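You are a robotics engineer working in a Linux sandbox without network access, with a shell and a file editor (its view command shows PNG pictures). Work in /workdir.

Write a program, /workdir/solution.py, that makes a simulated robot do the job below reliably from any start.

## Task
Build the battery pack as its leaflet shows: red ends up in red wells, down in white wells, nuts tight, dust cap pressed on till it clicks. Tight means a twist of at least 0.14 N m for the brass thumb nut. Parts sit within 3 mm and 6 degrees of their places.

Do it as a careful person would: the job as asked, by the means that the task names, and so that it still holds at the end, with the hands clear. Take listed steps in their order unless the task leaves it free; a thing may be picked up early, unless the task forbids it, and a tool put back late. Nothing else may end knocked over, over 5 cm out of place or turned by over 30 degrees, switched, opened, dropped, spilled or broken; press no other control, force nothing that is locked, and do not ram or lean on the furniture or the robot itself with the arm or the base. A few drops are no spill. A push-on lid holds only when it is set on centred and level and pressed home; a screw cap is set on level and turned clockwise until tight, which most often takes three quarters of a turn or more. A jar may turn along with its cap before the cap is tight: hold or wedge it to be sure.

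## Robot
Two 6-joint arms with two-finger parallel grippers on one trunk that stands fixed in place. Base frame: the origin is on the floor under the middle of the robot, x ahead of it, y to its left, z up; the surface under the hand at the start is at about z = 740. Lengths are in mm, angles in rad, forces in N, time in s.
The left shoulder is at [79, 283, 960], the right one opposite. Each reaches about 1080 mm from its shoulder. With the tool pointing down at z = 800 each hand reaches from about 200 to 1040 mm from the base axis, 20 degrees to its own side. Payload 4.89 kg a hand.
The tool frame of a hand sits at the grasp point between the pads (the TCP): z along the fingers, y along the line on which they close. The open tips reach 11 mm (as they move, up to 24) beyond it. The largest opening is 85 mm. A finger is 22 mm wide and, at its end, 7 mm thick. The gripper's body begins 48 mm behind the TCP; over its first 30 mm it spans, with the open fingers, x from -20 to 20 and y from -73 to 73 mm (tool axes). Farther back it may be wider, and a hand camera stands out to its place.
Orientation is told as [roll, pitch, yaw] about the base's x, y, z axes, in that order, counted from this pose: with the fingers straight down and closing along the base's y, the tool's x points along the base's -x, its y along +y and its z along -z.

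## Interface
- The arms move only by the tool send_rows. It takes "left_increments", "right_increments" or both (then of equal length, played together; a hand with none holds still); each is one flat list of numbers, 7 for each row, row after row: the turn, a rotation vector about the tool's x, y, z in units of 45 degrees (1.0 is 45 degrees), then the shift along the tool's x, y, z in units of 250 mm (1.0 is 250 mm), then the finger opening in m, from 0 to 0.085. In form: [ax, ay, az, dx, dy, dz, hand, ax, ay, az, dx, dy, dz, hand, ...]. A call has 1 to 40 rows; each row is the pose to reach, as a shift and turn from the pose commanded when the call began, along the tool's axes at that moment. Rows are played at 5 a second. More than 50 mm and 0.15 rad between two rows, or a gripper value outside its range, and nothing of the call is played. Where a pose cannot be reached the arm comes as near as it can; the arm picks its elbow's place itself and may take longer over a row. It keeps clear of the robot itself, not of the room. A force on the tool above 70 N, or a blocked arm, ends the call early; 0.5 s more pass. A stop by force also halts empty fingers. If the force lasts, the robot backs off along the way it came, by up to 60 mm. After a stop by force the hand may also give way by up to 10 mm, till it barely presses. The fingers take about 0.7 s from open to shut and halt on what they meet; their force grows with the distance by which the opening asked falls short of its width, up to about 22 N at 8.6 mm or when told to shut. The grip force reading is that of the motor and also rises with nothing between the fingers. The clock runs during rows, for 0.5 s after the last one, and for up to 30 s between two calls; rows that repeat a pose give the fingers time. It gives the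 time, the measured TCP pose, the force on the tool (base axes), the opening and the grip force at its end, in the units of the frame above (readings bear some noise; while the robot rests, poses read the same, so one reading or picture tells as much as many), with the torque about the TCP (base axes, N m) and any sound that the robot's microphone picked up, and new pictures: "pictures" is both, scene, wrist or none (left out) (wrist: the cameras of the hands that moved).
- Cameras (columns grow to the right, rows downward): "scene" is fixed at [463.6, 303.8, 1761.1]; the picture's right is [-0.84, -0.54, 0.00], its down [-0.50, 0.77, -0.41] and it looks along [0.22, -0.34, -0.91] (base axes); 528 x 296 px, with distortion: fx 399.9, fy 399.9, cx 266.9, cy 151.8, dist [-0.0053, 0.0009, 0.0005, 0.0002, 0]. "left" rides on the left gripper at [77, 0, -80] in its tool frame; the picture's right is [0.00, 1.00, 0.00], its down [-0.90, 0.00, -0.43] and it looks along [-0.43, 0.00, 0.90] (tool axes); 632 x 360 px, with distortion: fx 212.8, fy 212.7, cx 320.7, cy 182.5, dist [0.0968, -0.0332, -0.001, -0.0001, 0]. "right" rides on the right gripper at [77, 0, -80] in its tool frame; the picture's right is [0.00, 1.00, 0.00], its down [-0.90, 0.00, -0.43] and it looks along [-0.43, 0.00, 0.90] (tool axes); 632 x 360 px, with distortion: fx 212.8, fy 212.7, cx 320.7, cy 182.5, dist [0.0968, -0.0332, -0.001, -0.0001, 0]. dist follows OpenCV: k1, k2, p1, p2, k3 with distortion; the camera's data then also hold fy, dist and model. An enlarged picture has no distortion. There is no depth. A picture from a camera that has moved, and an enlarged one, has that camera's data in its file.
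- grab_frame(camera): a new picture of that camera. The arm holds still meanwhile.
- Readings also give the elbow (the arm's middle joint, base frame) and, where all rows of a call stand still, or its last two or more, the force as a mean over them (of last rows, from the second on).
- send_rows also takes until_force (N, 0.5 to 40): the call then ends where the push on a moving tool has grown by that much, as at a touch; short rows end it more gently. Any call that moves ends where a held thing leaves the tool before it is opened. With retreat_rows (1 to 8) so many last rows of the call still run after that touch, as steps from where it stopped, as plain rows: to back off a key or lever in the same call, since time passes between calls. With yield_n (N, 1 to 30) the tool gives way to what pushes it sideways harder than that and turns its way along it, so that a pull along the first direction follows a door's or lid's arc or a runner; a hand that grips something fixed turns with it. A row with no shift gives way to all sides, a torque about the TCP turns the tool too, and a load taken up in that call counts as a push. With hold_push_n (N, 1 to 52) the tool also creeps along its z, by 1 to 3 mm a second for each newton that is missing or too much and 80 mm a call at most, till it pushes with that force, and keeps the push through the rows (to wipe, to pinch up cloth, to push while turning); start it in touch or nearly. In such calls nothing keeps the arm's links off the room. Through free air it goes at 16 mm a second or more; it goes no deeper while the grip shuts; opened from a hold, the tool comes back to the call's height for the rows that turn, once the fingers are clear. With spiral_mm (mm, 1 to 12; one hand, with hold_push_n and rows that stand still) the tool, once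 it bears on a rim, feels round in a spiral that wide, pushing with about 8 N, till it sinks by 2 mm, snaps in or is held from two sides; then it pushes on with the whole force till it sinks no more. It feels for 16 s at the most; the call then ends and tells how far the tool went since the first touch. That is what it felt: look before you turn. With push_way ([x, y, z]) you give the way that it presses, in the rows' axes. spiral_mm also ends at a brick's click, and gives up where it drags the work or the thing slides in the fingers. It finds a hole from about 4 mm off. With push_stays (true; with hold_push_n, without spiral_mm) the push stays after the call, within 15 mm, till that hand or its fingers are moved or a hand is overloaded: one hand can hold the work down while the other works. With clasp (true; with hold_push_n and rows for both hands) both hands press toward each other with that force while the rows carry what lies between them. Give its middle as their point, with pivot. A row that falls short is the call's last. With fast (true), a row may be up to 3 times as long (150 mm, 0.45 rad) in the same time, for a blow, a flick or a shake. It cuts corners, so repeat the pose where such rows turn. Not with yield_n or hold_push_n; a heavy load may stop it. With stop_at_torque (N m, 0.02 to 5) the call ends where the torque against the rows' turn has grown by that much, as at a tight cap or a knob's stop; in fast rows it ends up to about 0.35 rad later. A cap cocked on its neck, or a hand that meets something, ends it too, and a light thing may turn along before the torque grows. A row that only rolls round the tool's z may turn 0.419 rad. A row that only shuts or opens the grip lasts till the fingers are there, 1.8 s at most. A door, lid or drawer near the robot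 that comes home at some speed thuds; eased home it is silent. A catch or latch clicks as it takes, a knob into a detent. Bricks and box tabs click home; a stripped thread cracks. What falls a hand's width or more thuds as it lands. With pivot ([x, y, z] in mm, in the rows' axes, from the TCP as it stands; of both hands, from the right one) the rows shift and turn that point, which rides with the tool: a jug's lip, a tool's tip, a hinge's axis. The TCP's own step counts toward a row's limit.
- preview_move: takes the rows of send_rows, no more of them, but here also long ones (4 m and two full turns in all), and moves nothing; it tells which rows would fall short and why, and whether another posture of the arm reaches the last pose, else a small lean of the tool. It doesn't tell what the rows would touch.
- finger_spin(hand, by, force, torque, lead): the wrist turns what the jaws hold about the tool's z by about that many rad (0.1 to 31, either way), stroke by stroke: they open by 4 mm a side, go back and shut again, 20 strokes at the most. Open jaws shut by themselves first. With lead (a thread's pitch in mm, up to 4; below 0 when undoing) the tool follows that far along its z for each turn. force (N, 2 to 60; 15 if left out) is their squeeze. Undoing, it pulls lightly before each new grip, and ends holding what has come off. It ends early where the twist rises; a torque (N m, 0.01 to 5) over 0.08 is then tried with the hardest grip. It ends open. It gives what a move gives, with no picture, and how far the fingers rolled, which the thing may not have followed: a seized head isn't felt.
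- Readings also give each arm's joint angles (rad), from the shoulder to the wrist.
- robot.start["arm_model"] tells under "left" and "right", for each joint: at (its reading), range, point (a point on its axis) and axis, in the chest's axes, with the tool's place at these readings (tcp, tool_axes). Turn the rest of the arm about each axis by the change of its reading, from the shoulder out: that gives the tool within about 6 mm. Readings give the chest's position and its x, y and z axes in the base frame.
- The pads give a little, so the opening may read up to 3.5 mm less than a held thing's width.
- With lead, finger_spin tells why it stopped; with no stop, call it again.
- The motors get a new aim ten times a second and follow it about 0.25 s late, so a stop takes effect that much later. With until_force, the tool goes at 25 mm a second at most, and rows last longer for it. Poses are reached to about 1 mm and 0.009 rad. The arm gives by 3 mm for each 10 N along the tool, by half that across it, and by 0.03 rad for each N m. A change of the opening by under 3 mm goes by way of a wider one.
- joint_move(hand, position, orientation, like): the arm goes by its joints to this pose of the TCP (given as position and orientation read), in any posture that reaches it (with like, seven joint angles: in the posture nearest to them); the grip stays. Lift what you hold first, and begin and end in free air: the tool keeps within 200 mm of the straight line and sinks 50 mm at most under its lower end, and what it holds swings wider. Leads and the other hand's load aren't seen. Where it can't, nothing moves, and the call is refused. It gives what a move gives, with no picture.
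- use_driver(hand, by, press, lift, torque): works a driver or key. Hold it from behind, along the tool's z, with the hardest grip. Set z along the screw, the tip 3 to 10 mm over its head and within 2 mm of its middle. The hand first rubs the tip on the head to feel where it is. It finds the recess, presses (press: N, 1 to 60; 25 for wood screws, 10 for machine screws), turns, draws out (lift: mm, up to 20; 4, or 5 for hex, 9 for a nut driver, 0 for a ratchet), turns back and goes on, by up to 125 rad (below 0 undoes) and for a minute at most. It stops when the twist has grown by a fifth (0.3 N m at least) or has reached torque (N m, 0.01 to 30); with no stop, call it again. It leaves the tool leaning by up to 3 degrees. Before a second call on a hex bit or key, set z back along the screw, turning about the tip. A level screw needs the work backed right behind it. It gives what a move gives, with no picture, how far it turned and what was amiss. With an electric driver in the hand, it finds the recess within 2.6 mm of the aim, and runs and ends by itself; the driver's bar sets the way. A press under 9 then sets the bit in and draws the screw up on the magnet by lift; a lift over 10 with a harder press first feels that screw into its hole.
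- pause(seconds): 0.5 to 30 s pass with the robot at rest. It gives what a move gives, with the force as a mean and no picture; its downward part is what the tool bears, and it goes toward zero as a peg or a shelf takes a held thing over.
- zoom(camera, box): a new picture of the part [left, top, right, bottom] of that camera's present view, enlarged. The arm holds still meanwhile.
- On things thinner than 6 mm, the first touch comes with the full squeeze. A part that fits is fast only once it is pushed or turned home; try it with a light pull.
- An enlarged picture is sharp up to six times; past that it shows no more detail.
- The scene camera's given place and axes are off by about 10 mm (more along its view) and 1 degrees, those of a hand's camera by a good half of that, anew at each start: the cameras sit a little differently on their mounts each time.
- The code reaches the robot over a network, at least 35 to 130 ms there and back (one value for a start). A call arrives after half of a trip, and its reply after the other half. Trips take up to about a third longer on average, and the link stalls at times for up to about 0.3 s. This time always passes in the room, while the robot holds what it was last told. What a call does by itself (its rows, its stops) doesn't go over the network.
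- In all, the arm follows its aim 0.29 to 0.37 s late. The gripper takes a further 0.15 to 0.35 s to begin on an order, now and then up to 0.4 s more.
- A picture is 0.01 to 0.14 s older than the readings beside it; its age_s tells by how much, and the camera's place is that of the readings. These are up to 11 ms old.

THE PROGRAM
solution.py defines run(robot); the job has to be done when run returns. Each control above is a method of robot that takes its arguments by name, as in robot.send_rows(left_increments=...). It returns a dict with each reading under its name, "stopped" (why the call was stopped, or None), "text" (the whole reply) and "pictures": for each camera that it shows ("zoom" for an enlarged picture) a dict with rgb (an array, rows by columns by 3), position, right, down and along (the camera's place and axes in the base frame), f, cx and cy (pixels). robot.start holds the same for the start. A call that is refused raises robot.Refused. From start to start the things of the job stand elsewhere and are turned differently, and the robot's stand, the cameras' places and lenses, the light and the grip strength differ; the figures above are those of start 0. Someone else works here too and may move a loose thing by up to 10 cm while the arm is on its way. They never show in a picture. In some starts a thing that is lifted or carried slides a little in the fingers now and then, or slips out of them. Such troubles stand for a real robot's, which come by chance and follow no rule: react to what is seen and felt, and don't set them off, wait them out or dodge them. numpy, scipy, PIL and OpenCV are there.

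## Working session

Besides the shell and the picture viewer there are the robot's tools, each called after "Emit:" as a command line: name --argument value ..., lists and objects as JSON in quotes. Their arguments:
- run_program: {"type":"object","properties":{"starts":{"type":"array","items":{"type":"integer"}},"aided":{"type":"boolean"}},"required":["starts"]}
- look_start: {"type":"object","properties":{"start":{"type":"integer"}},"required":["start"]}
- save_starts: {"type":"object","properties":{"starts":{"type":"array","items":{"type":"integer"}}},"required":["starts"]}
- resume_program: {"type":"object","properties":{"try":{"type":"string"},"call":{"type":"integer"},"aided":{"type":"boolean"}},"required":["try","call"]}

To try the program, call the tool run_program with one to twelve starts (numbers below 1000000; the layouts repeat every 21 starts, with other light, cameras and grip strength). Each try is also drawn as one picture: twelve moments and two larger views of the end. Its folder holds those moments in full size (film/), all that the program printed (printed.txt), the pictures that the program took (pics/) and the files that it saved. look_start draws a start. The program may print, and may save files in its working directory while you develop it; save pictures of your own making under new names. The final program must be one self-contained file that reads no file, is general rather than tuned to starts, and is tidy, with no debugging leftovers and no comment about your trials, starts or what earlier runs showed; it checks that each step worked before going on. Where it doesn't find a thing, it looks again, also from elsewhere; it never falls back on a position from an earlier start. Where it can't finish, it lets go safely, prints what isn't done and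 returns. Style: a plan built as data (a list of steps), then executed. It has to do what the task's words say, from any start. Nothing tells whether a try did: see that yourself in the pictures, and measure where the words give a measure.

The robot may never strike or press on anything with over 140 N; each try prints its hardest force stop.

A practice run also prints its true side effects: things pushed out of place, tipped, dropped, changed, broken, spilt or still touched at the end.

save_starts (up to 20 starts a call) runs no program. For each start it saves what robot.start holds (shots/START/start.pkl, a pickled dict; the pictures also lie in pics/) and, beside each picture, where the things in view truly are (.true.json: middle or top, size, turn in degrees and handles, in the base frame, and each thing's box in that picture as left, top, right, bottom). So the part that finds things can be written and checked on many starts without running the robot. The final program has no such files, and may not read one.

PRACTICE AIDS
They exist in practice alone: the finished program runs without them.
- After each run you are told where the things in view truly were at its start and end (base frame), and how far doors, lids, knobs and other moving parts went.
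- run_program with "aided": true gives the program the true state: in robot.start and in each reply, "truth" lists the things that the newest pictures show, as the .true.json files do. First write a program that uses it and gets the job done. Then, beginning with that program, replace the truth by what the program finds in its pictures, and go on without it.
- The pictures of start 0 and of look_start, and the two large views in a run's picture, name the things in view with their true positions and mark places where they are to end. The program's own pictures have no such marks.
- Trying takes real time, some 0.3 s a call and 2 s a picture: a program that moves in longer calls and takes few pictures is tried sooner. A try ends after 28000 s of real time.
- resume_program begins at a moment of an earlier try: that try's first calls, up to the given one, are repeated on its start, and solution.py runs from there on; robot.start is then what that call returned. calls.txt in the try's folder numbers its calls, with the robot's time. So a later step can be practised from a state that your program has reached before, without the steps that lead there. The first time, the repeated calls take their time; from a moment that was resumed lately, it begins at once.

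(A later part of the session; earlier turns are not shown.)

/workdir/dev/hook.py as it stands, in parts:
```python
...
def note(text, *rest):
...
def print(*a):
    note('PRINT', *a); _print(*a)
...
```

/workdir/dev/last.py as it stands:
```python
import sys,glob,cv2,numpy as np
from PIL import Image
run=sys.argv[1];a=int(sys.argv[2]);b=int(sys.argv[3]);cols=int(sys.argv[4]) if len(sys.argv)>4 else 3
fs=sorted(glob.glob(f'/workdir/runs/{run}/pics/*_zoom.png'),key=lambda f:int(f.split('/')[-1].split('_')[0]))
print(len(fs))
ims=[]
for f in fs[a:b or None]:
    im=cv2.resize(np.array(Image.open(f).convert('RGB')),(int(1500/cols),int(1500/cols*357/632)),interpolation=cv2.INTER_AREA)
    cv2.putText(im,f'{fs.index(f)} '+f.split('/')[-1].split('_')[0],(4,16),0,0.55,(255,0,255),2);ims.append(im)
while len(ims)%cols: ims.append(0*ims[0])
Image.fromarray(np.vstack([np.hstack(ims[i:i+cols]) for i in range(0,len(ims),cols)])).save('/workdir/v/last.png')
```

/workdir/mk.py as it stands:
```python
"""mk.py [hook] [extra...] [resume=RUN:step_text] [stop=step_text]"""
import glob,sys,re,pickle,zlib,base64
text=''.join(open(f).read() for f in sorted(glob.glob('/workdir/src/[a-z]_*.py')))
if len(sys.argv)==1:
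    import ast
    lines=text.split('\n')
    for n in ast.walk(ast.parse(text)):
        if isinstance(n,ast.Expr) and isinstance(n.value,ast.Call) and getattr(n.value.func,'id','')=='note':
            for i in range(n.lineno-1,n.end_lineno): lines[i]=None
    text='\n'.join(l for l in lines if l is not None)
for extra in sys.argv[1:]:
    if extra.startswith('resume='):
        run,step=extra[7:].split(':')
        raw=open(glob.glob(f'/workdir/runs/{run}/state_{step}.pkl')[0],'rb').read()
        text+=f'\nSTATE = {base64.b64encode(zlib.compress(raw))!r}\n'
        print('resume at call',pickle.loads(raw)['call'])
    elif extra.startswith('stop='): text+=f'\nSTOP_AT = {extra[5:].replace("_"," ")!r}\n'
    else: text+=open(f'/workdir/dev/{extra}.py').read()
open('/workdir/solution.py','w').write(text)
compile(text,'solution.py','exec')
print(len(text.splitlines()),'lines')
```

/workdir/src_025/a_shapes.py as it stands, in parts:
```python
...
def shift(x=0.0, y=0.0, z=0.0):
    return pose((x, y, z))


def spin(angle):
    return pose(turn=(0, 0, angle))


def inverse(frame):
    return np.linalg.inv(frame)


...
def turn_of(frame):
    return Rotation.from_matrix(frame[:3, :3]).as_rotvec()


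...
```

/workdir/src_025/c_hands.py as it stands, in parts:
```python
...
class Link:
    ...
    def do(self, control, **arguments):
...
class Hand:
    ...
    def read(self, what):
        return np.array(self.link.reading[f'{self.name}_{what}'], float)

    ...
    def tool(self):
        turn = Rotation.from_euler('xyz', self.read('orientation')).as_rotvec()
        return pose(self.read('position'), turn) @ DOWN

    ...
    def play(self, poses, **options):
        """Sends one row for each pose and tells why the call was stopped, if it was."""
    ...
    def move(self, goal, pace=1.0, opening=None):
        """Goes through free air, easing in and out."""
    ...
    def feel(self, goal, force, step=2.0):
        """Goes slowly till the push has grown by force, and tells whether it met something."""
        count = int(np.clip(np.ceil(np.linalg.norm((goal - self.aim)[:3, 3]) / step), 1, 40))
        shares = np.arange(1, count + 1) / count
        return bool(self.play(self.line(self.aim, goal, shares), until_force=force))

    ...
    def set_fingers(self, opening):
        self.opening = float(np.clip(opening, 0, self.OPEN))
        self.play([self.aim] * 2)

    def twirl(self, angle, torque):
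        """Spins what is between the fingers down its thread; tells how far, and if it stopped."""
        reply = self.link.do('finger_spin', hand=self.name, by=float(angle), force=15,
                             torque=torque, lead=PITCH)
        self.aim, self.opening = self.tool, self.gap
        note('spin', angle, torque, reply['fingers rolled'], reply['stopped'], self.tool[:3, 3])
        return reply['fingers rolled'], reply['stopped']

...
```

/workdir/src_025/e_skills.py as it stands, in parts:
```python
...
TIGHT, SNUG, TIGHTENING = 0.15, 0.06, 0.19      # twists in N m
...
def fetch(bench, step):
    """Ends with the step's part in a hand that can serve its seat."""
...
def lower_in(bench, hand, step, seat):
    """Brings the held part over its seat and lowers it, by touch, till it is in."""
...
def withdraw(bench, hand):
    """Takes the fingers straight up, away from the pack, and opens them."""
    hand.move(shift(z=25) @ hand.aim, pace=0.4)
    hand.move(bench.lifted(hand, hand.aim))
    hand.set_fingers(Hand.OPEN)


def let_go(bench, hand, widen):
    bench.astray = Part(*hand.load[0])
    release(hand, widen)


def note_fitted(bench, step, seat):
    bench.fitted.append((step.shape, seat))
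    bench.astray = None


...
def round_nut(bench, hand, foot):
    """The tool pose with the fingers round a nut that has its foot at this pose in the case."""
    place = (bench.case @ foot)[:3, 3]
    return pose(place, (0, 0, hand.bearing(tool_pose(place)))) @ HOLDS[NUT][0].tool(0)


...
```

View /workdir/v/a.png

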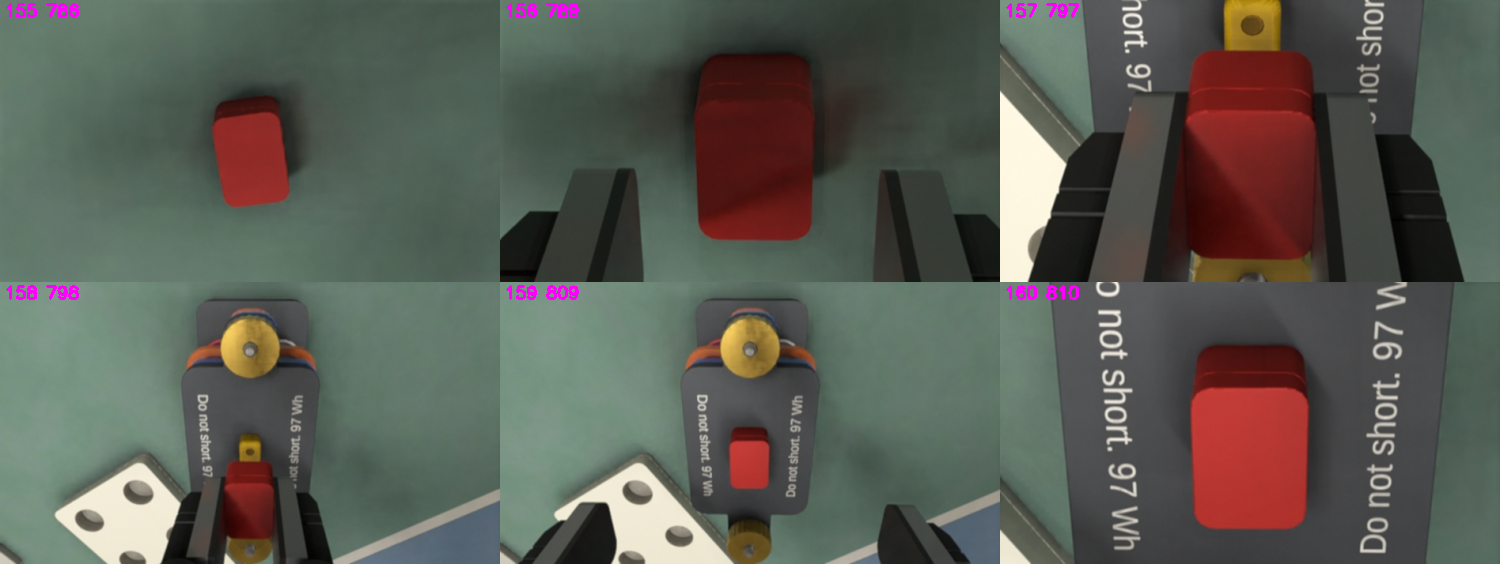

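View /workdir/v/last.png

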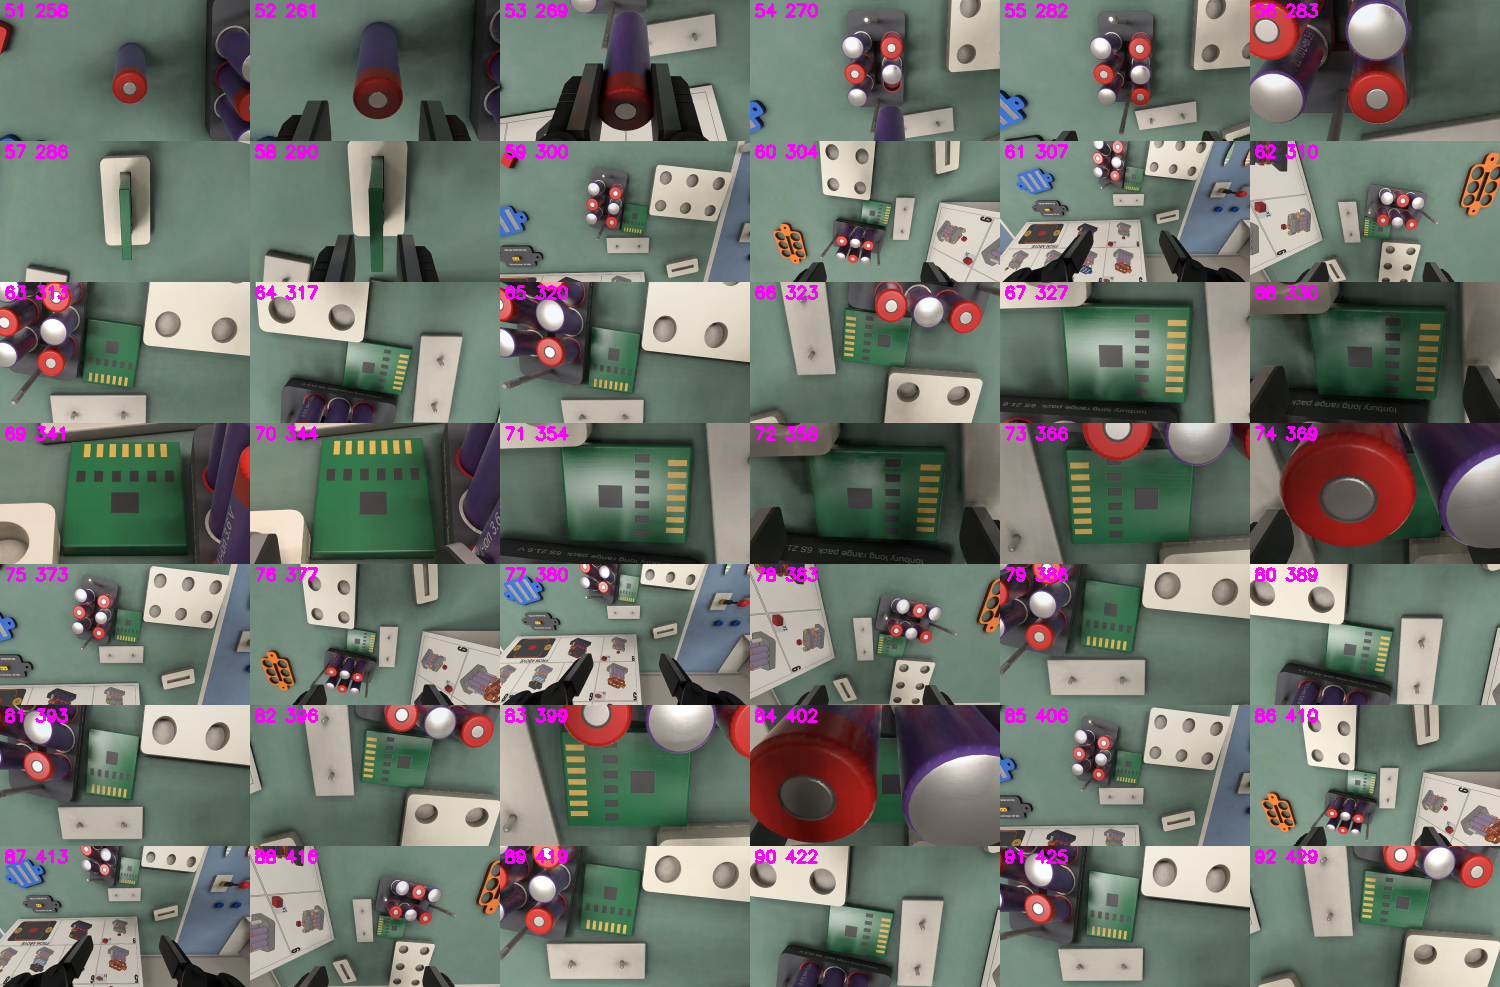

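```bash
cd /workdir; for s in 30 31 32 33 34 35 36 38 39 40 41; do echo -n "$s: "; python3 - <<E
L=[l.split() for l in open('runs/025_start$s/calls.txt')]
out=[]
for i,(a,b) in enumerate(zip(L,L[1:])):
    if b[3]=='finger_spin':
        nxt=[x[3] for x in L[i+2:i+5]]
        d=[float(y[1])-float(x[1]) for x,y in zip(L[i+1:i+4],L[i+2:i+5])]
        out.append(f"c{b[0]}:{float(b[1])-float(a[1]):.0f}s"+(f"(r{d[1]:.1f})" if nxt[0]=='send_rows' else ''))
print(' '.join(out))
E
done; grep -h "spin\|resists\|== \(snug\|tigh\|reti\)" runs/021_start1[468]/log.txt runs/021_start20/log.txt | cut -c1-210 | grep -v "spin 31\|spin 2\.\|spin 3\." | head -70
```

```text
30: c645:65s c646:61s(r1.3) c675:65s c676:62s(r1.2) c687:26s(r1.3) c699:31s(r1.0) c712:12s(r1.0) c735:13s(r1.0)
31: c453:65s c454:62s(r1.4) c481:64s c482:63s(r1.3) c495:27s(r1.3) c505:52s(r1.1) c518:62s(r3.6) c522:60s c523:74s(r1.4) c535:31s(r4.3) c539:53s(r1.0) c552:32s(r1.0)
32: c464:66s c465:64s(r1.4) c511:67s c512:63s(r1.4) c525:28s(r1.4) c535:29s(r1.0) c548:13s(r1.0) c561:14s(r1.2)
33: c546:64s c547:62s(r1.3) c593:64s c594:62s(r1.3) c607:30s(r1.3) c618:26s(r1.0) c631:36s(r1.3) c644:39s(r1.0)
34: c552:64s c553:61s(r1.3) c580:65s c581:62s(r1.3) c592:28s(r1.3) c602:29s(r1.0) c615:27s(r1.0) c628:50s(r1.0)
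35: c595:64s c596:62s(r1.3) c623:65s c624:61s(r1.3) c637:28s(r1.3) c647:30s(r1.0) c660:79s c661:53s(r3.4) c665:83s(r1.3) c677:50s c678:37s(r3.5) c682:65s(r2.3) c695:81s c696:61s c697:77s(r1.3) c709:45s(r1.0)
36: c635:64s c636:62s(r1.3) c669:64s c670:62s(r1.4) c683:28s(r1.3) c693:29s(r1.0) c706:53s(r2.7) c710:2s(r2.8) c714:2s(r2.8) c730:14s(r1.1) c743:28s(r1.1)
38: c500:64s c501:62s(r1.3) c531:65s c532:63s(r1.4) c545:28s(r1.3) c555:31s(r1.1) c568:12s(r0.9) c581:13s(r1.0)
39: c484:65s c485:63s(r1.5) c517:66s c518:64s(r1.5) c529:26s(r1.4) c539:30s(r1.1) c552:17s(r1.1) c565:14s(r1.3)
40: c469:65s c470:61s(r1.3) c503:64s c504:61s(r1.3) c517:25s(r1.2) c527:29s(r1.1) c540:12s(r1.0) c553:14s(r1.0)
41: c711:64s c712:61s(r1.3) c739:64s c740:61s(r1.3) c751:26s(r1.3) c761:29s(r1.0) c774:12s(r0.9) c787:12s(r1.0)
1371.2 c643 spin 15.446121026090267 0.06 15.446 None [597.6 172.  858.7]
1540.7 c675 spin 15.446121026090267 0.06 15.446 None [564.5  80.8 858.3]
1545.4 c680 == snug nut 2
1588.8 c688 spin 12 0.06 4.695 the twist at the wrist rose to the torque asked for [564.6  80.1 857.4]
1593.4 c692 == tighten nut 1
1629.7 c698 spin 12 0.19 3.089 it turns too hard, or the strokes slip, at about 0.16 N m [597.  171.1 857.9]
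1632.4 c700 resists stopped in row 3 (left hand): the torque grew by the amount asked; the commanded pose is now the measured one 0.02399999999999986 [-0.01  0.   -0.11] 21.9 23.8
1638.6 c705 == tighten nut 2
1676.7 c711 spin 12 0.19 2.653 the twist at the wrist rose to the torque asked for [564.1  80.2 859.2]
1679.1 c713 resists stopped in row 2 (left hand): the torque grew by the amount asked; the commanded pose is now the measured one 0.011000000000000051 [-0.02  0.   -0.1 ] 21.9 23.3
1685.1 c718 == retighten nut 1
1729.7 c724 spin 12 0.19 2.635 the twist at the wrist rose to the torque asked for [596.4 170.4 858.7]
1732.1 c726 resists stopped in row 3 (left hand): the torque grew by the amount asked; the commanded pose is now the measured one 0.01899999999999998 [-0.01 -0.03 -0.15] 22.3 24.2
1201.7 c551 spin 15.446121026090267 0.06 15.446 None [717.9 121.2 858.4]
1382.8 c581 spin 15.446121026090267 0.06 15.446 None [812.9 106.3 858.8]
1388.2 c586 == snug nut 2
1428.3 c591 spin 12 0.06 4.328 the twist at the wrist rose to the torque asked for [813.6 106.2 858. ]
1433.2 c595 == tighten nut 1
1469.8 c601 spin 12 0.19 3.089 the twist at the wrist rose to the torque asked for [719.2 121.6 857.8]
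1472.8 c603 resists stopped in row 3 (left hand): the torque grew by the amount asked; the commanded pose is now the measured one 0.025999999999999985 [-0.02 -0.02 -0.16] 21.9 27.9
1479.3 c608 == tighten nut 2
1499.6 c614 spin 12 0.19 0.0 the twist at the wrist rose to the torque asked for [813.6 106.2 858.5]
1502.2 c616 resists stopped in row 2 (left hand): the torque grew by the amount asked; the commanded pose is now the measured one 0.016000000000000094 [-0.01  0.   -0.15] 21.6 28.0
1508.7 c621 == retighten nut 1
1579.1 c627 spin 12 0.19 5.794 the twist at the wrist rose to the torque asked for [720.6 123.7 859.7]
1581.8 c629 resists stopped in row 3 (left hand): the torque grew by the amount asked; the commanded pose is now the measured one 0.006999999999999996 [ 0.01 -0.01 -0.13] 22.0 27.8
 926.1 c440 spin 15.446121026090267 0.06 15.446 None [629.7 106.2 860.6]
1097.2 c470 spin 15.446121026090267 0.06 15.446 None [534.9  82.1 859.6]
1102.3 c475 == snug nut 2
1140.5 c481 spin 12 0.06 3.019 the twist at the wrist rose to the torque asked for [535.7  82.6 857.7]
1145.4 c485 == tighten nut 1
1185.8 c491 spin 12 0.19 4.8 the twist at the wrist rose to the torque asked for [628.4 106.  858.2]
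1188.5 c493 resists stopped in row 3 (left hand): the torque grew by the amount asked; the commanded pose is now the measured one 0.016999999999999998 [ 0.02  0.03 -0.1 ] 21.6 37.6
1194.7 c498 == tighten nut 2
1218.1 c504 spin 12 0.19 0.0 the twist at the wrist rose to the torque asked for [535.5  82.9 858.4]
1220.6 c506 resists stopped in row 3 (left hand): the torque grew by the amount asked; the commanded pose is now the measured one 0.02400000000000001 [-0.01  0.02 -0.2 ] 22.0 38.1
1227.0 c511 == retighten nut 1
1247.4 c517 spin 12 0.19 0.017 the twist at the wrist rose to the torque asked for [627.7 107.3 859.1]
1249.9 c519 resists stopped in row 3 (left hand): the torque grew by the amount asked; the commanded pose is now the measured one 0.011045360560735209 [-0.02 -0.02 -0.11] 21.7 37.7
 974.0 c461 spin 15.446121026090267 0.06 15.446 None [ 666.4 -105.   858.6]
1140.9 c489 spin 15.446121026090267 0.06 15.446 None [ 663.4 -201.8  860.1]
1145.6 c494 == snug nut 2
1184.3 c500 spin 12 0.06 3.019 the twist at the wrist rose to the torque asked for [ 662.6 -201.5  857.4]
1189.2 c504 == tighten nut 1
1225.9 c510 spin 12 0.19 4.625 the twist at the wrist rose to the torque asked for [ 666.5 -105.6  857.4]
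1228.3 c512 resists stopped in row 2 (right hand): the torque grew by the amount asked; the commanded pose is now the measured one 0.011000000000000142 [ 0.05  0.02 -0.13] 22.0 40.1
1235.0 c517 == tighten nut 2
1257.5 c523 spin 12 0.19 0.017 the twist at the wrist rose to the torque asked for [ 662.3 -201.5  859.1]
1260.1 c525 resists stopped in row 2 (right hand): the torque grew by the amount asked; the commanded pose is now the measured one 0.007000000000000005 [ 0.02  0.02 -0.2 ] 21.7 39.1
1266.3 c530 == retighten nut 1
1286.7 c536 spin 12 0.19 0.0 the twist at the wrist rose to the torque asked for [ 666.3 -105.5  857.7]
1289.3 c538 resists stopped in row 2 (right hand): the torque grew by the amount asked; the commanded pose is now the measured one 0.00999999999999996 [ 0.    0.   -0.14] 21.8 39.5
```

```bash
cd /workdir; python3 dev/last.py 025_start36 -24 -4 5; cp v/last.png v/a.png; sed -n '690,745p' runs/025_start36/calls.txt | tr '\n' ';' | sed 's/ s send_rows//g'; echo; python3 dev/last.py 025_start35 -24 -4 5; sed -n '645,712p' runs/025_start35/calls.txt | tr '\n' ';' | sed 's/ s send_rows//g'
```

```text
167
690 1672.6 s zoom;691 1674.3;692 1676.8;693 1706.0 s finger_spin;694 1707.6;695 1708.6;696 1710.1;697 1711.9;698 1713.2;699 1715.4;700 1715.5 s zoom;701 1717.9;702 1719.3;703 1719.4 s zoom;704 1721.6;705 1724.1;706 1776.9 s finger_spin;707 1778.1;708 1780.8;709 1782.0;710 1784.2 s finger_spin;711 1785.3;712 1788.1;713 1789.3;714 1791.5 s finger_spin;715 1792.6;716 1795.4;717 1796.5;718 1798.3;719 1799.6;720 1801.6;721 1805.3;722 1806.7;723 1806.8 s zoom;724 1807.4 s zoom;725 1810.0;726 1811.4;727 1811.5 s zoom;728 1813.2;729 1815.7;730 1829.6 s finger_spin;731 1831.3;732 1832.4;733 1833.9;734 1835.7;735 1837.0;736 1839.0;737 1839.1 s zoom;738 1841.7;739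 1843.1;740 1843.2 s zoom;741 1845.4;742 1848.0;743 1876.0 s finger_spin;744 1877.5;745 1878.6;
161
645 1474.2;646 1476.6;647 1506.2 s finger_spin;648 1507.7;649 1508.7;650 1510.2;651 1511.9;652 1513.2;653 1515.0;654 1515.1 s zoom;655 1518.0;656 1519.3;657 1519.4 s zoom;658 1521.6;659 1524.0;660 1603.2 s finger_spin;661 1656.6 s finger_spin;662 1658.1;663 1661.5;664 1662.8;665 1745.5 s finger_spin;666 1747.2;667 1748.5;668 1750.4;669 1754.3;670 1755.5;671 1755.6 s zoom;672 1758.1;673 1759.3;674 1759.4 s zoom;675 1761.0;676 1763.5;677 1813.8 s finger_spin;678 1851.2 s finger_spin;679 1853.1;680 1856.6;681 1858.1;682 1923.5 s finger_spin;683 1925.0;684 1927.3;685 1928.8;686 1930.5;687 1931.8;688 1933.8;689 1933.9 s zoom;690 1936.4;691 1937.7;692 1937.8 s zoom;693 1940.0;694 1942.5;695 2023.4 s finger_spin;696 2084.1 s finger_spin;697 2160.8 s finger_spin;698 2162.5;699 2163.8;700 2166.1;701 2169.2;702 2170.4;703 2170.5 s zoom;704 2173.0;705 2174.3;706 2174.3 s zoom;707 2176.6;708 2179.1;709 2224.4 s finger_spin;710 2226.1;711 2227.1;712 2228.5;
```

View /workdir/v/a.png

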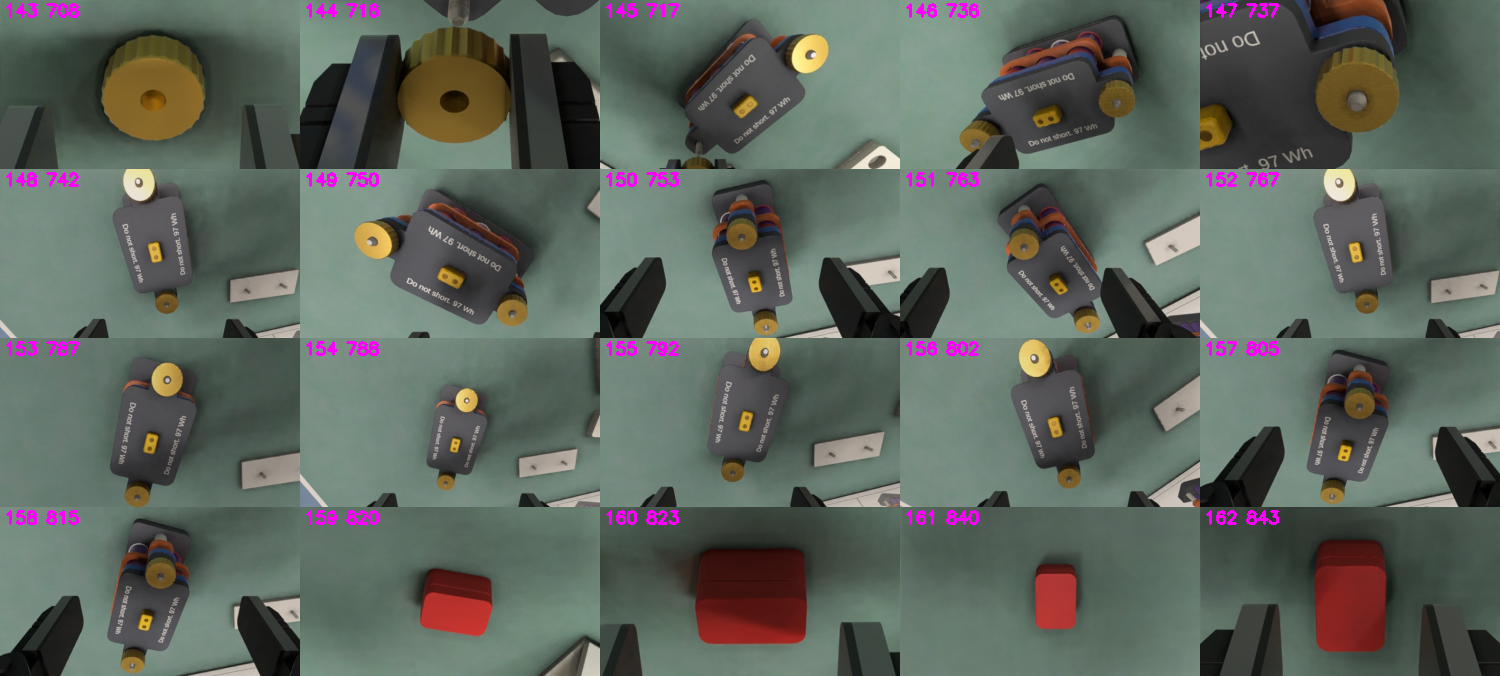

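View /workdir/v/last.png

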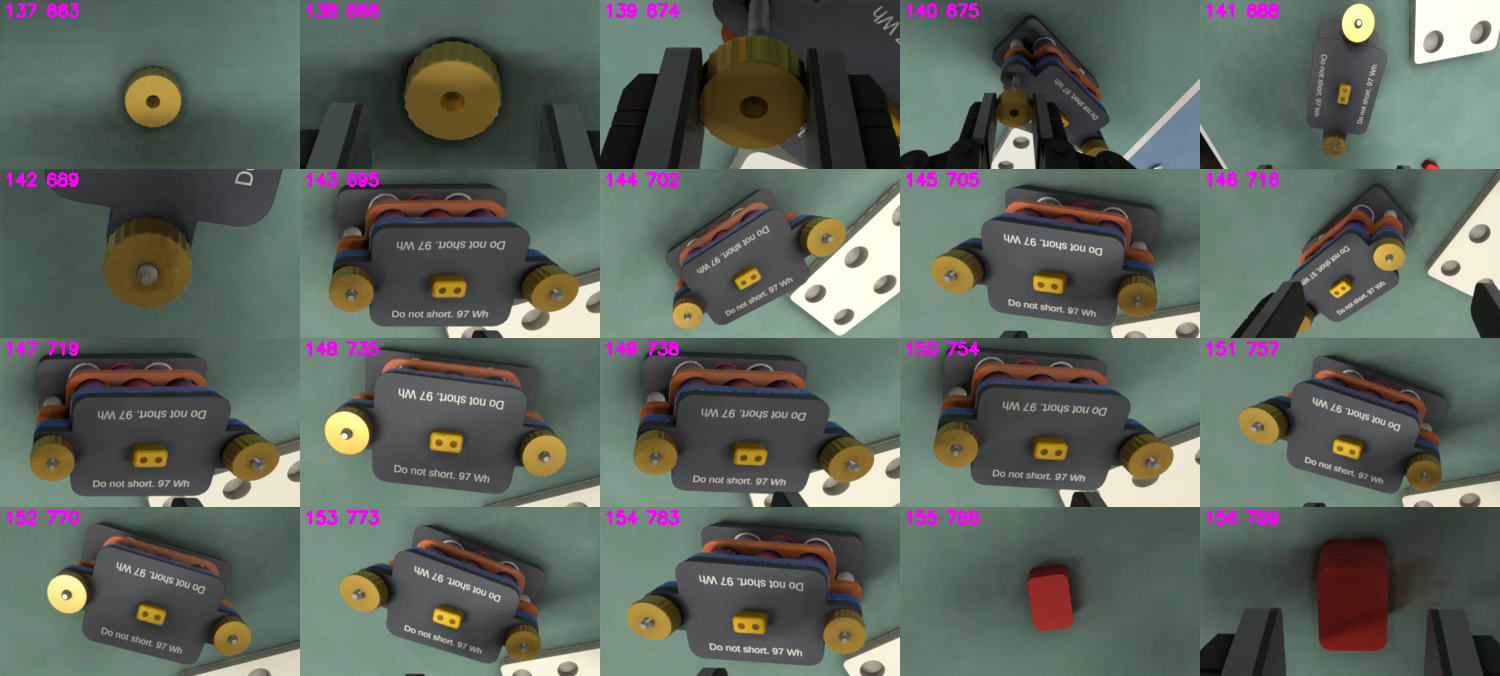

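```bash
cd /workdir; cat dev/only.py dev/tell.py dev/drop.py dev/tumble.py dev/rider.py; cat dev/ed.py; grep -h "finger_force\|resists" runs/02[01]_*/log.txt runs/01[89]_*/log.txt | awk '{print $NF}' | awk 'NR%3==1' | tr '\n' ' '; grep -h "strokes slip" runs/0*/log.txt | cut -c1-150 | tail -20
```

```text
_make_plan = make_plan
def make_plan(reds):
    bench = _S['bench']
    raised = [p for p in bench.loose if p.shape is SLEEVE and p.pose[2, 3] > 745]
    if len(raised) == 2: bench.loose.remove(raised[1])
    return [s for s in _make_plan(reds) if s.shape is SLEEVE]


_seek = Bench.seek
def _seek2(self):
    name = self.astray.shape.name
    def tell():
        T = self.hands[0].link.reading.get('truth') or []
        key = {'cell': 'purple', 'cell grid': 'grid'}.get(name, name)
        note('  truth', [(*map(int, t['centre']), int(t['yaw']), t['tilt']) for t in T if key in t['name']])
    try:
        _seek(self)
    finally:
        tell()
    p = self.loose[0]
    note('  found', p.shape.middle(p.pose)[:3, 3], np.degrees(tilt(p.pose)).round(), p.awry)
Bench.seek = _seek2


# ---- development: let parts fall on purpose
_lower_in = lower_in
_rng = None
def lower_in(bench, hand, step, seat):
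    global _rng
    if _rng is None:
        _rng = np.random.default_rng(int(bench.case[0, 3] * 7 + globals().get('SEED', 0)))
    chance = 0.2 if step.shape in CELLS else 0.95
    if not getattr(step, 'dropped', 0) and _rng.random() < chance:
        step.dropped = 1
        here = hand.tool @ hand.grip
        target = bench.case @ seat
        if _rng.random() < 0.5:
            place = target[:2, 3] + _rng.normal(0, 18, 2)
        else:
            place = here[:2, 3] + _rng.uniform(0.1, 0.9) * (target - here)[:2, 3]
        way = (target - here)[:2, 3]; way /= np.linalg.norm(way)
        speed = _rng.uniform(2, 25)
        start = target.copy(); start[:3, 3] = (*(place - way * speed * 1.5), TABLE + CARRY)
        tool = hand.within_reach(start @ inverse(hand.grip))
        bench.travel(hand, tool)
        shape, hand.held = hand.held, None
        hand.opening = min(hand.gap + 12, 85)
        hand.play([shift(*(way * speed * k), 0) @ tool for k in (1, 2, 3, 4)])
        note('INJECT', shape.name, place, speed)
        raise Dropped(shape, shift(*(way * speed * 1.5), 0) @ tool @ hand.grip)
    return _lower_in(bench, hand, step, seat)
ATTEMPTS = 5


# ---- development: turn parts over on purpose and recover them
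def _tumble(robot):
    bench = Bench(robot)
    plan = prepare(bench)
    rng = np.random.default_rng(int(bench.case[0, 3] * 7))
    kinds = [NUT, CAP, LID, CONTACTS, BOARD, NUT, CAP]
    for shape in [kinds[k] for k in rng.permutation(len(kinds))[:5]]:
        step = next(s for s in plan if s.shape is shape)
        note('==', shape.name)
        try:
            options = [(clearance(h, g.tool, g.hold.opening, bench.obstacles(but=p)) - 5 * h.awkwardness(g.tool) - 30 * lean - 20 * bool(g.hold.aside), g)
                       for p in bench.loose if p.shape is shape for h in bench.hands for lean in (-1.0, -0.8, -0.6) for g in grasps_on(h, p, lean)
                       if clearance(h, g.tool, g.hold.opening, bench.obstacles(but=p)) > 3]
            if not options:
                continue
            grasp = max(options, key=lambda o: o[0])[1]
            take(bench, grasp)
            hand = grasp.hand
            if not hand.held:
                continue
            place = free_place(bench, hand)[:2, 3]
            tools = [tool_pose((*place, TABLE + 105), yaw, 1.1) for yaw in np.arange(12) * np.pi / 6]
            tool = max(tools, key=lambda t: clearance(hand, t, 85, bench.obstacles()) - 3 * hand.awkwardness(t))
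            bench.travel(hand, tool)
            note('INJECT', shape.name, place)
            let_go(bench, hand, 25)
            hand.move(hand.aim @ shift(z=-60))
        except Trouble as trouble:
            print('setup:', trouble)
        for attempt in range(3):
            try:
                empty_hands(bench)
                hand, seat = fetch(bench, step)
                bench.travel(hand, bench.lifted(hand, hand.aim))
                holds = bench.grip_holds(hand)
                key = shape.name
                note('RECOVERED', holds, [(*map(int, t['centre']), t['tilt']) for t in hand.link.reading.get('truth', []) if key in t['name']])
                set_aside(bench, hand)
                break
            except Trouble as trouble:
                print(shape.name, trouble)
                if isinstance(trouble, Dropped):
                    bench.astray = Part(trouble.shape, trouble.frame)
                if 'nowhere' in str(trouble):
                    break
        bench.astray = None
    stand_clear(bench)
_run = _tumble
_make_plan = make_plan
def _test(bench, step):
    hand, seat = fetch(bench, step)
    set_aside(bench, hand)
def make_plan(reds):
    plan = _make_plan(reds)
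    return [replace(s, skill=_test) for s in plan if s.shape is CONTACTS] + [s for s in plan if s.shape is SLEEVE]

def sub(path, old, new, count=1):
    path='/workdir/'+path
    s=open(path).read()
    assert old in s, (path, old[:60])
    open(path,'w').write(s.replace(old,new,count))
def between(path, a, b, new):
    path='/workdir/'+path
    s=open(path).read()
    i=s.index(a); j=s.index(b,i) if b else len(s)
    open(path,'w').write(s[:i]+new+s[j:])
20.2 44.0 23.8 43.6 41.9 23.8 27.9 32.6 37.6 40.1 21.9 22.0 41.8 27.0 38.1 40.5 41.9 31.5 34.1 38.7  978.9 c439 STOP it turns too hard, or the strokes slip, at about 0.17 N m
 978.9 c439 spin 9.896 it turns too hard, or the strokes slip, at about 0.17 N m ['fingers rolled: 9.896', 'strokes: 8', 'stopped: it turns too hard, 
1331.0 c660 STOP it turns too hard, or the strokes slip, at about 0.18 N m
1331.0 c660 spin 7.33 it turns too hard, or the strokes slip, at about 0.18 N m ['fingers rolled: 7.33', 'strokes: 5', 'stopped: it turns too hard, or
1439.5 c578 STOP it turns too hard, or the strokes slip, at about 0.16 N m
1439.5 c578 spin 12 0.19 3.543 it turns too hard, or the strokes slip, at about 0.16 N m [592.4   5.5 858. ]
1677.9 c609 STOP it turns too hard, or the strokes slip, at about 0.17 N m
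1677.9 c609 spin 12 0.19 2.81 it turns too hard, or the strokes slip, at about 0.17 N m [594.6   5.2 857.5]
1388.7 c562 STOP it turns too hard, or the strokes slip, at about 0.18 N m
1388.7 c562 spin 12 0.19 3.997 it turns too hard, or the strokes slip, at about 0.18 N m [653.9  93.1 857.7]
1505.2 c647 STOP it turns too hard, or the strokes slip, at about 0.15 N m
1505.2 c647 spin 12 0.19 3.979 it turns too hard, or the strokes slip, at about 0.15 N m [797.4  73.  857.8]
1556.9 c660 STOP it turns too hard, or the strokes slip, at about 0.18 N m
1556.9 c660 spin 12 0.19 3.543 it turns too hard, or the strokes slip, at about 0.18 N m [773.5 -19.5 858.7]
1629.7 c698 STOP it turns too hard, or the strokes slip, at about 0.16 N m
1629.7 c698 spin 12 0.19 3.089 it turns too hard, or the strokes slip, at about 0.16 N m [597.  171.1 857.9]
```

```bash
cd /workdir; cat > dev/nuts.py <<'E'


_make_plan = make_plan
def _tr(hand, tag):
    r = hand.link.do('zoom', camera=hand.name, box=[0, 0, 632, 360])
    T = r.get('truth') or []
    note(tag, [(t['name'][-4:], t['centre'], t['yaw']) for t in T if t['name'][-3:] == 'ase' or t['name'][-3:] == 'nut' and t['centre'][2] > 800], 'tq', hand.read('ft_torque'), 'f', hand.read('contact_force'), 'gap', hand.gap, hand.read('finger_force'), 'z', hand.tool[2, 3].round(1))
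def _exp(bench, step):
    hand, seat = fetch(bench, step)
    lower_in(bench, hand, step, seat)
    let_go(bench, hand, 8)
    hand.move(round_nut(bench, hand, step.seat @ shift(z=4.5)))
    left, stopped = 45, None
    while left > 0.3 and not stopped:
        turned, stopped = hand.twirl(min(left, 31), SNUG)
        left -= max(turned, 1)
    _tr(hand, 'snug')
    def slip(n, per, tag):
        hand.set_fingers(32)
        hand.move(round_nut(bench, hand, step.seat) @ shift(z=0) @ spin(-0.6))
        hand.set_fingers(0)
        _tr(hand, tag + ' shut')
        tq = []
        for k in range(n):
            st = hand.play([hand.aim @ spin(per * row) for row in range(1, 5)], stop_at_torque=0.3)
            tq.append((round(float(hand.read('ft_torque')[2]), 2), round(float(hand.read('contact_force')[2]), 1), bool(st)))
        note(tag, tq)
        _tr(hand, tag)
        hand.set_fingers(32)
    def probe(tag):
        out = []
        for torque in (0.12, 0.14, 0.15, 0.16, 0.17, 0.18, 0.2):
            hand.set_fingers(32)
            hand.move(round_nut(bench, hand, step.seat))
            hand.set_fingers(0)
            before = hand.read('ft_torque')[2]
            start = hand.tool
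            st = hand.play([hand.aim @ spin(0.03 * row) for row in range(1, 16)], stop_at_torque=torque)
            _tr(hand, f'{tag} {torque} {bool(st)} turned {np.linalg.norm(turn_of(inverse(start) @ hand.tool)):.2f} before {before}')
            if not st: break
        hand.set_fingers(32)
    probe('probe')
    note(str({k: v for k, v in hand.link.do('pause', seconds=1.0).items() if 'mean' in k or 'torque' in k}))
    for push in (20, 35, 50):
        top = round_nut(bench, hand, step.seat @ shift(z=9.5))
        hand.move(shift(z=8) @ hand.aim if push > 20 else shift(z=8) @ top)
        hand.move(shift(z=8) @ top @ spin(-0.4))
        hand.set_fingers(8)
        hand.feel(shift(z=-14) @ hand.aim, 5, 1.5)
        hand.play([hand.aim] * 8, hold_push_n=push)
        hand.aim = hand.tool
        _tr(hand, f'pressed {push}')
        st = hand.play([hand.aim @ spin(0.04 * row) for row in range(1, 21)], hold_push_n=push, stop_at_torque=0.24)
        hand.aim = hand.tool
        _tr(hand, f'top {push} {st}')
    withdraw(bench, hand)
    note_fitted(bench, step, step.seat)
def make_plan(reds):
    return [replace(s, skill=_exp) for s in _make_plan(reds) if s.text == 'thumb nut 1']
ATTEMPTS = 2
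E
python3 mk.py hook nuts
```

```text
2295 lines
```

Emit:
run_program --starts '[35,31,36]' --aided true

```text
start 35: the program ran to its end; ended at 419 s after 140 calls; force stops 0; side effects: none; picture: runs/026_start35/film.png
truly, at the start (base frame, mm): pack case middle [581.0, 128.0, 793.0], turned 71.0 degrees; purple cell middle [799.0, -94.0, 775.0], turned 59.0 degrees; purple cell middle [692.0, 200.0, 780.0], turned -40.0 degrees; purple cell middle [677.0, 93.0, 775.0], turned -11.0 degrees; purple cell middle [744.0, 252.0, 780.0], turned 60.0 degrees; purple cell middle [721.0, 74.0, 775.0], turned -22.0 degrees; purple cell middle [777.0, -40.0, 775.0], turned 159.0 degrees; green monitor board middle [825.0, 256.0, 777.0], turned -59.0 degrees; white sleeve middle [634.0, 259.0, 756.0], turned 55.0 degrees; white sleeve middle [812.0, 52.0, 756.0], turned -180.0 degrees; orange cell grid middle [560.0, -32.0, 744.0], turned -120.0 degrees; blue contact board middle [791.0, -363.0, 744.0], turned 100.0 degrees; grey pack lid middle [845.0, -209.0, 748.0], turned -105.0 degrees; brass thumb nut middle [895.0, -74.0, 746.0], turned 24.0 degrees; brass thumb nut middle [768.0, -255.0, 746.0], turned 144.0 degrees; red dust cap middle [707.0, -48.0, 747.0], turned 146.0 degrees
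truly, at the end (base frame, mm): pack case middle [565.0, 210.0, 793.0], turned -48.0 degrees; purple cell middle [799.0, -94.0, 775.0], turned 59.0 degrees; purple cell middle [692.0, 200.0, 780.0], turned -40.0 degrees; purple cell middle [677.0, 93.0, 775.0], turned -11.0 degrees; purple cell middle [744.0, 252.0, 780.0], turned 60.0 degrees; purple cell middle [721.0, 74.0, 775.0], turned -22.0 degrees; purple cell middle [777.0, -40.0, 775.0], turned 159.0 degrees; green monitor board middle [825.0, 256.0, 777.0], turned -59.0 degrees; white sleeve middle [634.0, 259.0, 756.0], turned 55.0 degrees; white sleeve middle [812.0, 52.0, 756.0], turned -180.0 degrees; orange cell grid middle [560.0, -32.0, 744.0], turned -120.0 degrees; blue contact board middle [791.0, -363.0, 744.0], turned 100.0 degrees; grey pack lid middle [845.0, -209.0, 748.0], turned -105.0 degrees; brass thumb nut middle [597.0, 175.0, 837.0], turned -84.0 degrees; brass thumb nut middle [768.0, -255.0, 746.0], turned 144.0 degrees; red dust cap middle [707.0, -48.0, 747.0], turned 146.0 degrees
The battery pack is built.

start 31: the program ran to its end; ended at 422 s after 131 calls; force stops 0; side effects: none; picture: runs/026_start31/film.png
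truly, at the start (base frame, mm): pack case middle [785.0, 26.0, 793.0], turned -102.0 degrees; purple cell middle [685.0, -11.0, 775.0], turned -107.0 degrees; purple cell middle [653.0, 282.0, 780.0], turned -37.0 degrees; purple cell middle [631.0, 166.0, 775.0], turned -126.0 degrees; purple cell middle [703.0, 336.0, 780.0], turned 63.0 degrees; purple cell middle [713.0, 76.0, 775.0], turned -166.0 degrees; purple cell middle [755.0, 125.0, 775.0], turned -63.0 degrees; green monitor board middle [851.0, 296.0, 777.0], turned -101.0 degrees; white sleeve middle [684.0, 161.0, 756.0], turned 60.0 degrees; white sleeve middle [888.0, 15.0, 756.0], turned -141.0 degrees; orange cell grid middle [573.0, 35.0, 744.0], turned -149.0 degrees; blue contact board middle [785.0, -129.0, 744.0], turned -108.0 degrees; grey pack lid middle [898.0, -138.0, 748.0], turned -92.0 degrees; brass thumb nut middle [782.0, -309.0, 746.0], turned 103.0 degrees; brass thumb nut middle [774.0, -241.0, 746.0], turned 57.0 degrees; red dust cap middle [694.0, -144.0, 747.0], turned 87.0 degrees
truly, at the end (base frame, mm): pack case middle [742.0, 105.0, 793.0], turned 158.0 degrees; purple cell middle [685.0, -11.0, 775.0], turned -107.0 degrees; purple cell middle [653.0, 282.0, 780.0], turned -37.0 degrees; purple cell middle [631.0, 166.0, 775.0], turned -126.0 degrees; purple cell middle [703.0, 336.0, 780.0], turned 63.0 degrees; purple cell middle [724.0, 163.0, 775.0], turned -171.0 degrees; purple cell middle [763.0, 146.0, 775.0], turned -78.0 degrees; green monitor board middle [851.0, 296.0, 777.0], turned -101.0 degrees; white sleeve middle [684.0, 161.0, 756.0], turned 60.0 degrees; white sleeve middle [888.0, 15.0, 756.0], turned -141.0 degrees; orange cell grid middle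 [573.0, 35.0, 744.0], turned -149.0 degrees; blue contact board middle [785.0, -129.0, 744.0], turned -108.0 degrees; grey pack lid middle [898.0, -138.0, 748.0], turned -92.0 degrees; brass thumb nut middle [787.0, 87.0, 837.0], turned 43.0 degrees; brass thumb nut middle [774.0, -241.0, 746.0], turned 57.0 degrees; red dust cap middle [694.0, -144.0, 747.0], turned 87.0 degrees
The battery pack is built.

start 36: the program ran to its end; ended at 433 s after 131 calls; force stops 0; side effects: none; picture: runs/026_start36/film.png
truly, at the start (base frame, mm): pack case middle [790.0, 43.0, 793.0], turned 177.0 degrees; purple cell middle [681.0, 209.0, 775.0], turned 78.0 degrees; purple cell middle [728.0, 324.0, 780.0], turned -33.0 degrees; purple cell middle [886.0, 384.0, 775.0], turned 26.0 degrees; purple cell middle [774.0, 382.0, 780.0], turned 67.0 degrees; purple cell middle [897.0, 25.0, 775.0], turned 121.0 degrees; purple cell middle [949.0, 322.0, 775.0], turned 172.0 degrees; green monitor board middle [864.0, 285.0, 777.0], turned -109.0 degrees; white sleeve middle [944.0, 51.0, 756.0], turned -178.0 degrees; white sleeve middle [921.0, 220.0, 764.0], turned 0.0 degrees; orange cell grid middle [777.0, 160.0, 744.0], turned 157.0 degrees; blue contact board middle [763.0, -99.0, 744.0], turned 107.0 degrees; grey pack lid middle [886.0, -96.0, 748.0], turned -107.0 degrees; brass thumb nut middle [592.0, 40.0, 746.0], turned 104.0 degrees; brass thumb nut middle [714.0, -209.0, 746.0], turned -59.0 degrees; red dust cap middle [1008.0, -177.0, 747.0], turned 113.0 degrees
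truly, at the end (base frame, mm): pack case middle [792.0, 41.0, 793.0], turned 171.0 degrees; purple cell middle [681.0, 209.0, 775.0], turned 78.0 degrees; purple cell middle [728.0, 324.0, 780.0], turned -33.0 degrees; purple cell middle [886.0, 384.0, 775.0], turned 26.0 degrees; purple cell middle [774.0, 382.0, 780.0], turned 67.0 degrees; purple cell middle [897.0, 25.0, 775.0], turned 121.0 degrees; purple cell middle [949.0, 322.0, 775.0], turned 172.0 degrees; green monitor board middle [864.0, 285.0, 777.0], turned -109.0 degrees; white sleeve middle [944.0, 51.0, 756.0], turned -178.0 degrees; white sleeve middle [921.0, 220.0, 764.0], turned 0.0 degrees; orange cell grid middle [824.0, 172.0, 744.0], turned 163.0 degrees; blue contact board middle [746.0, -110.0, 744.0], turned 128.0 degrees; grey pack lid middle [886.0, -96.0, 748.0], turned -107.0 degrees; brass thumb nut middle [745.0, 48.0, 837.0], turned 112.0 degrees; brass thumb nut middle [714.0, -209.0, 746.0], turned -59.0 degrees; red dust cap middle [1008.0, -177.0, 747.0], turned 113.0 degrees
The battery pack is built.
```

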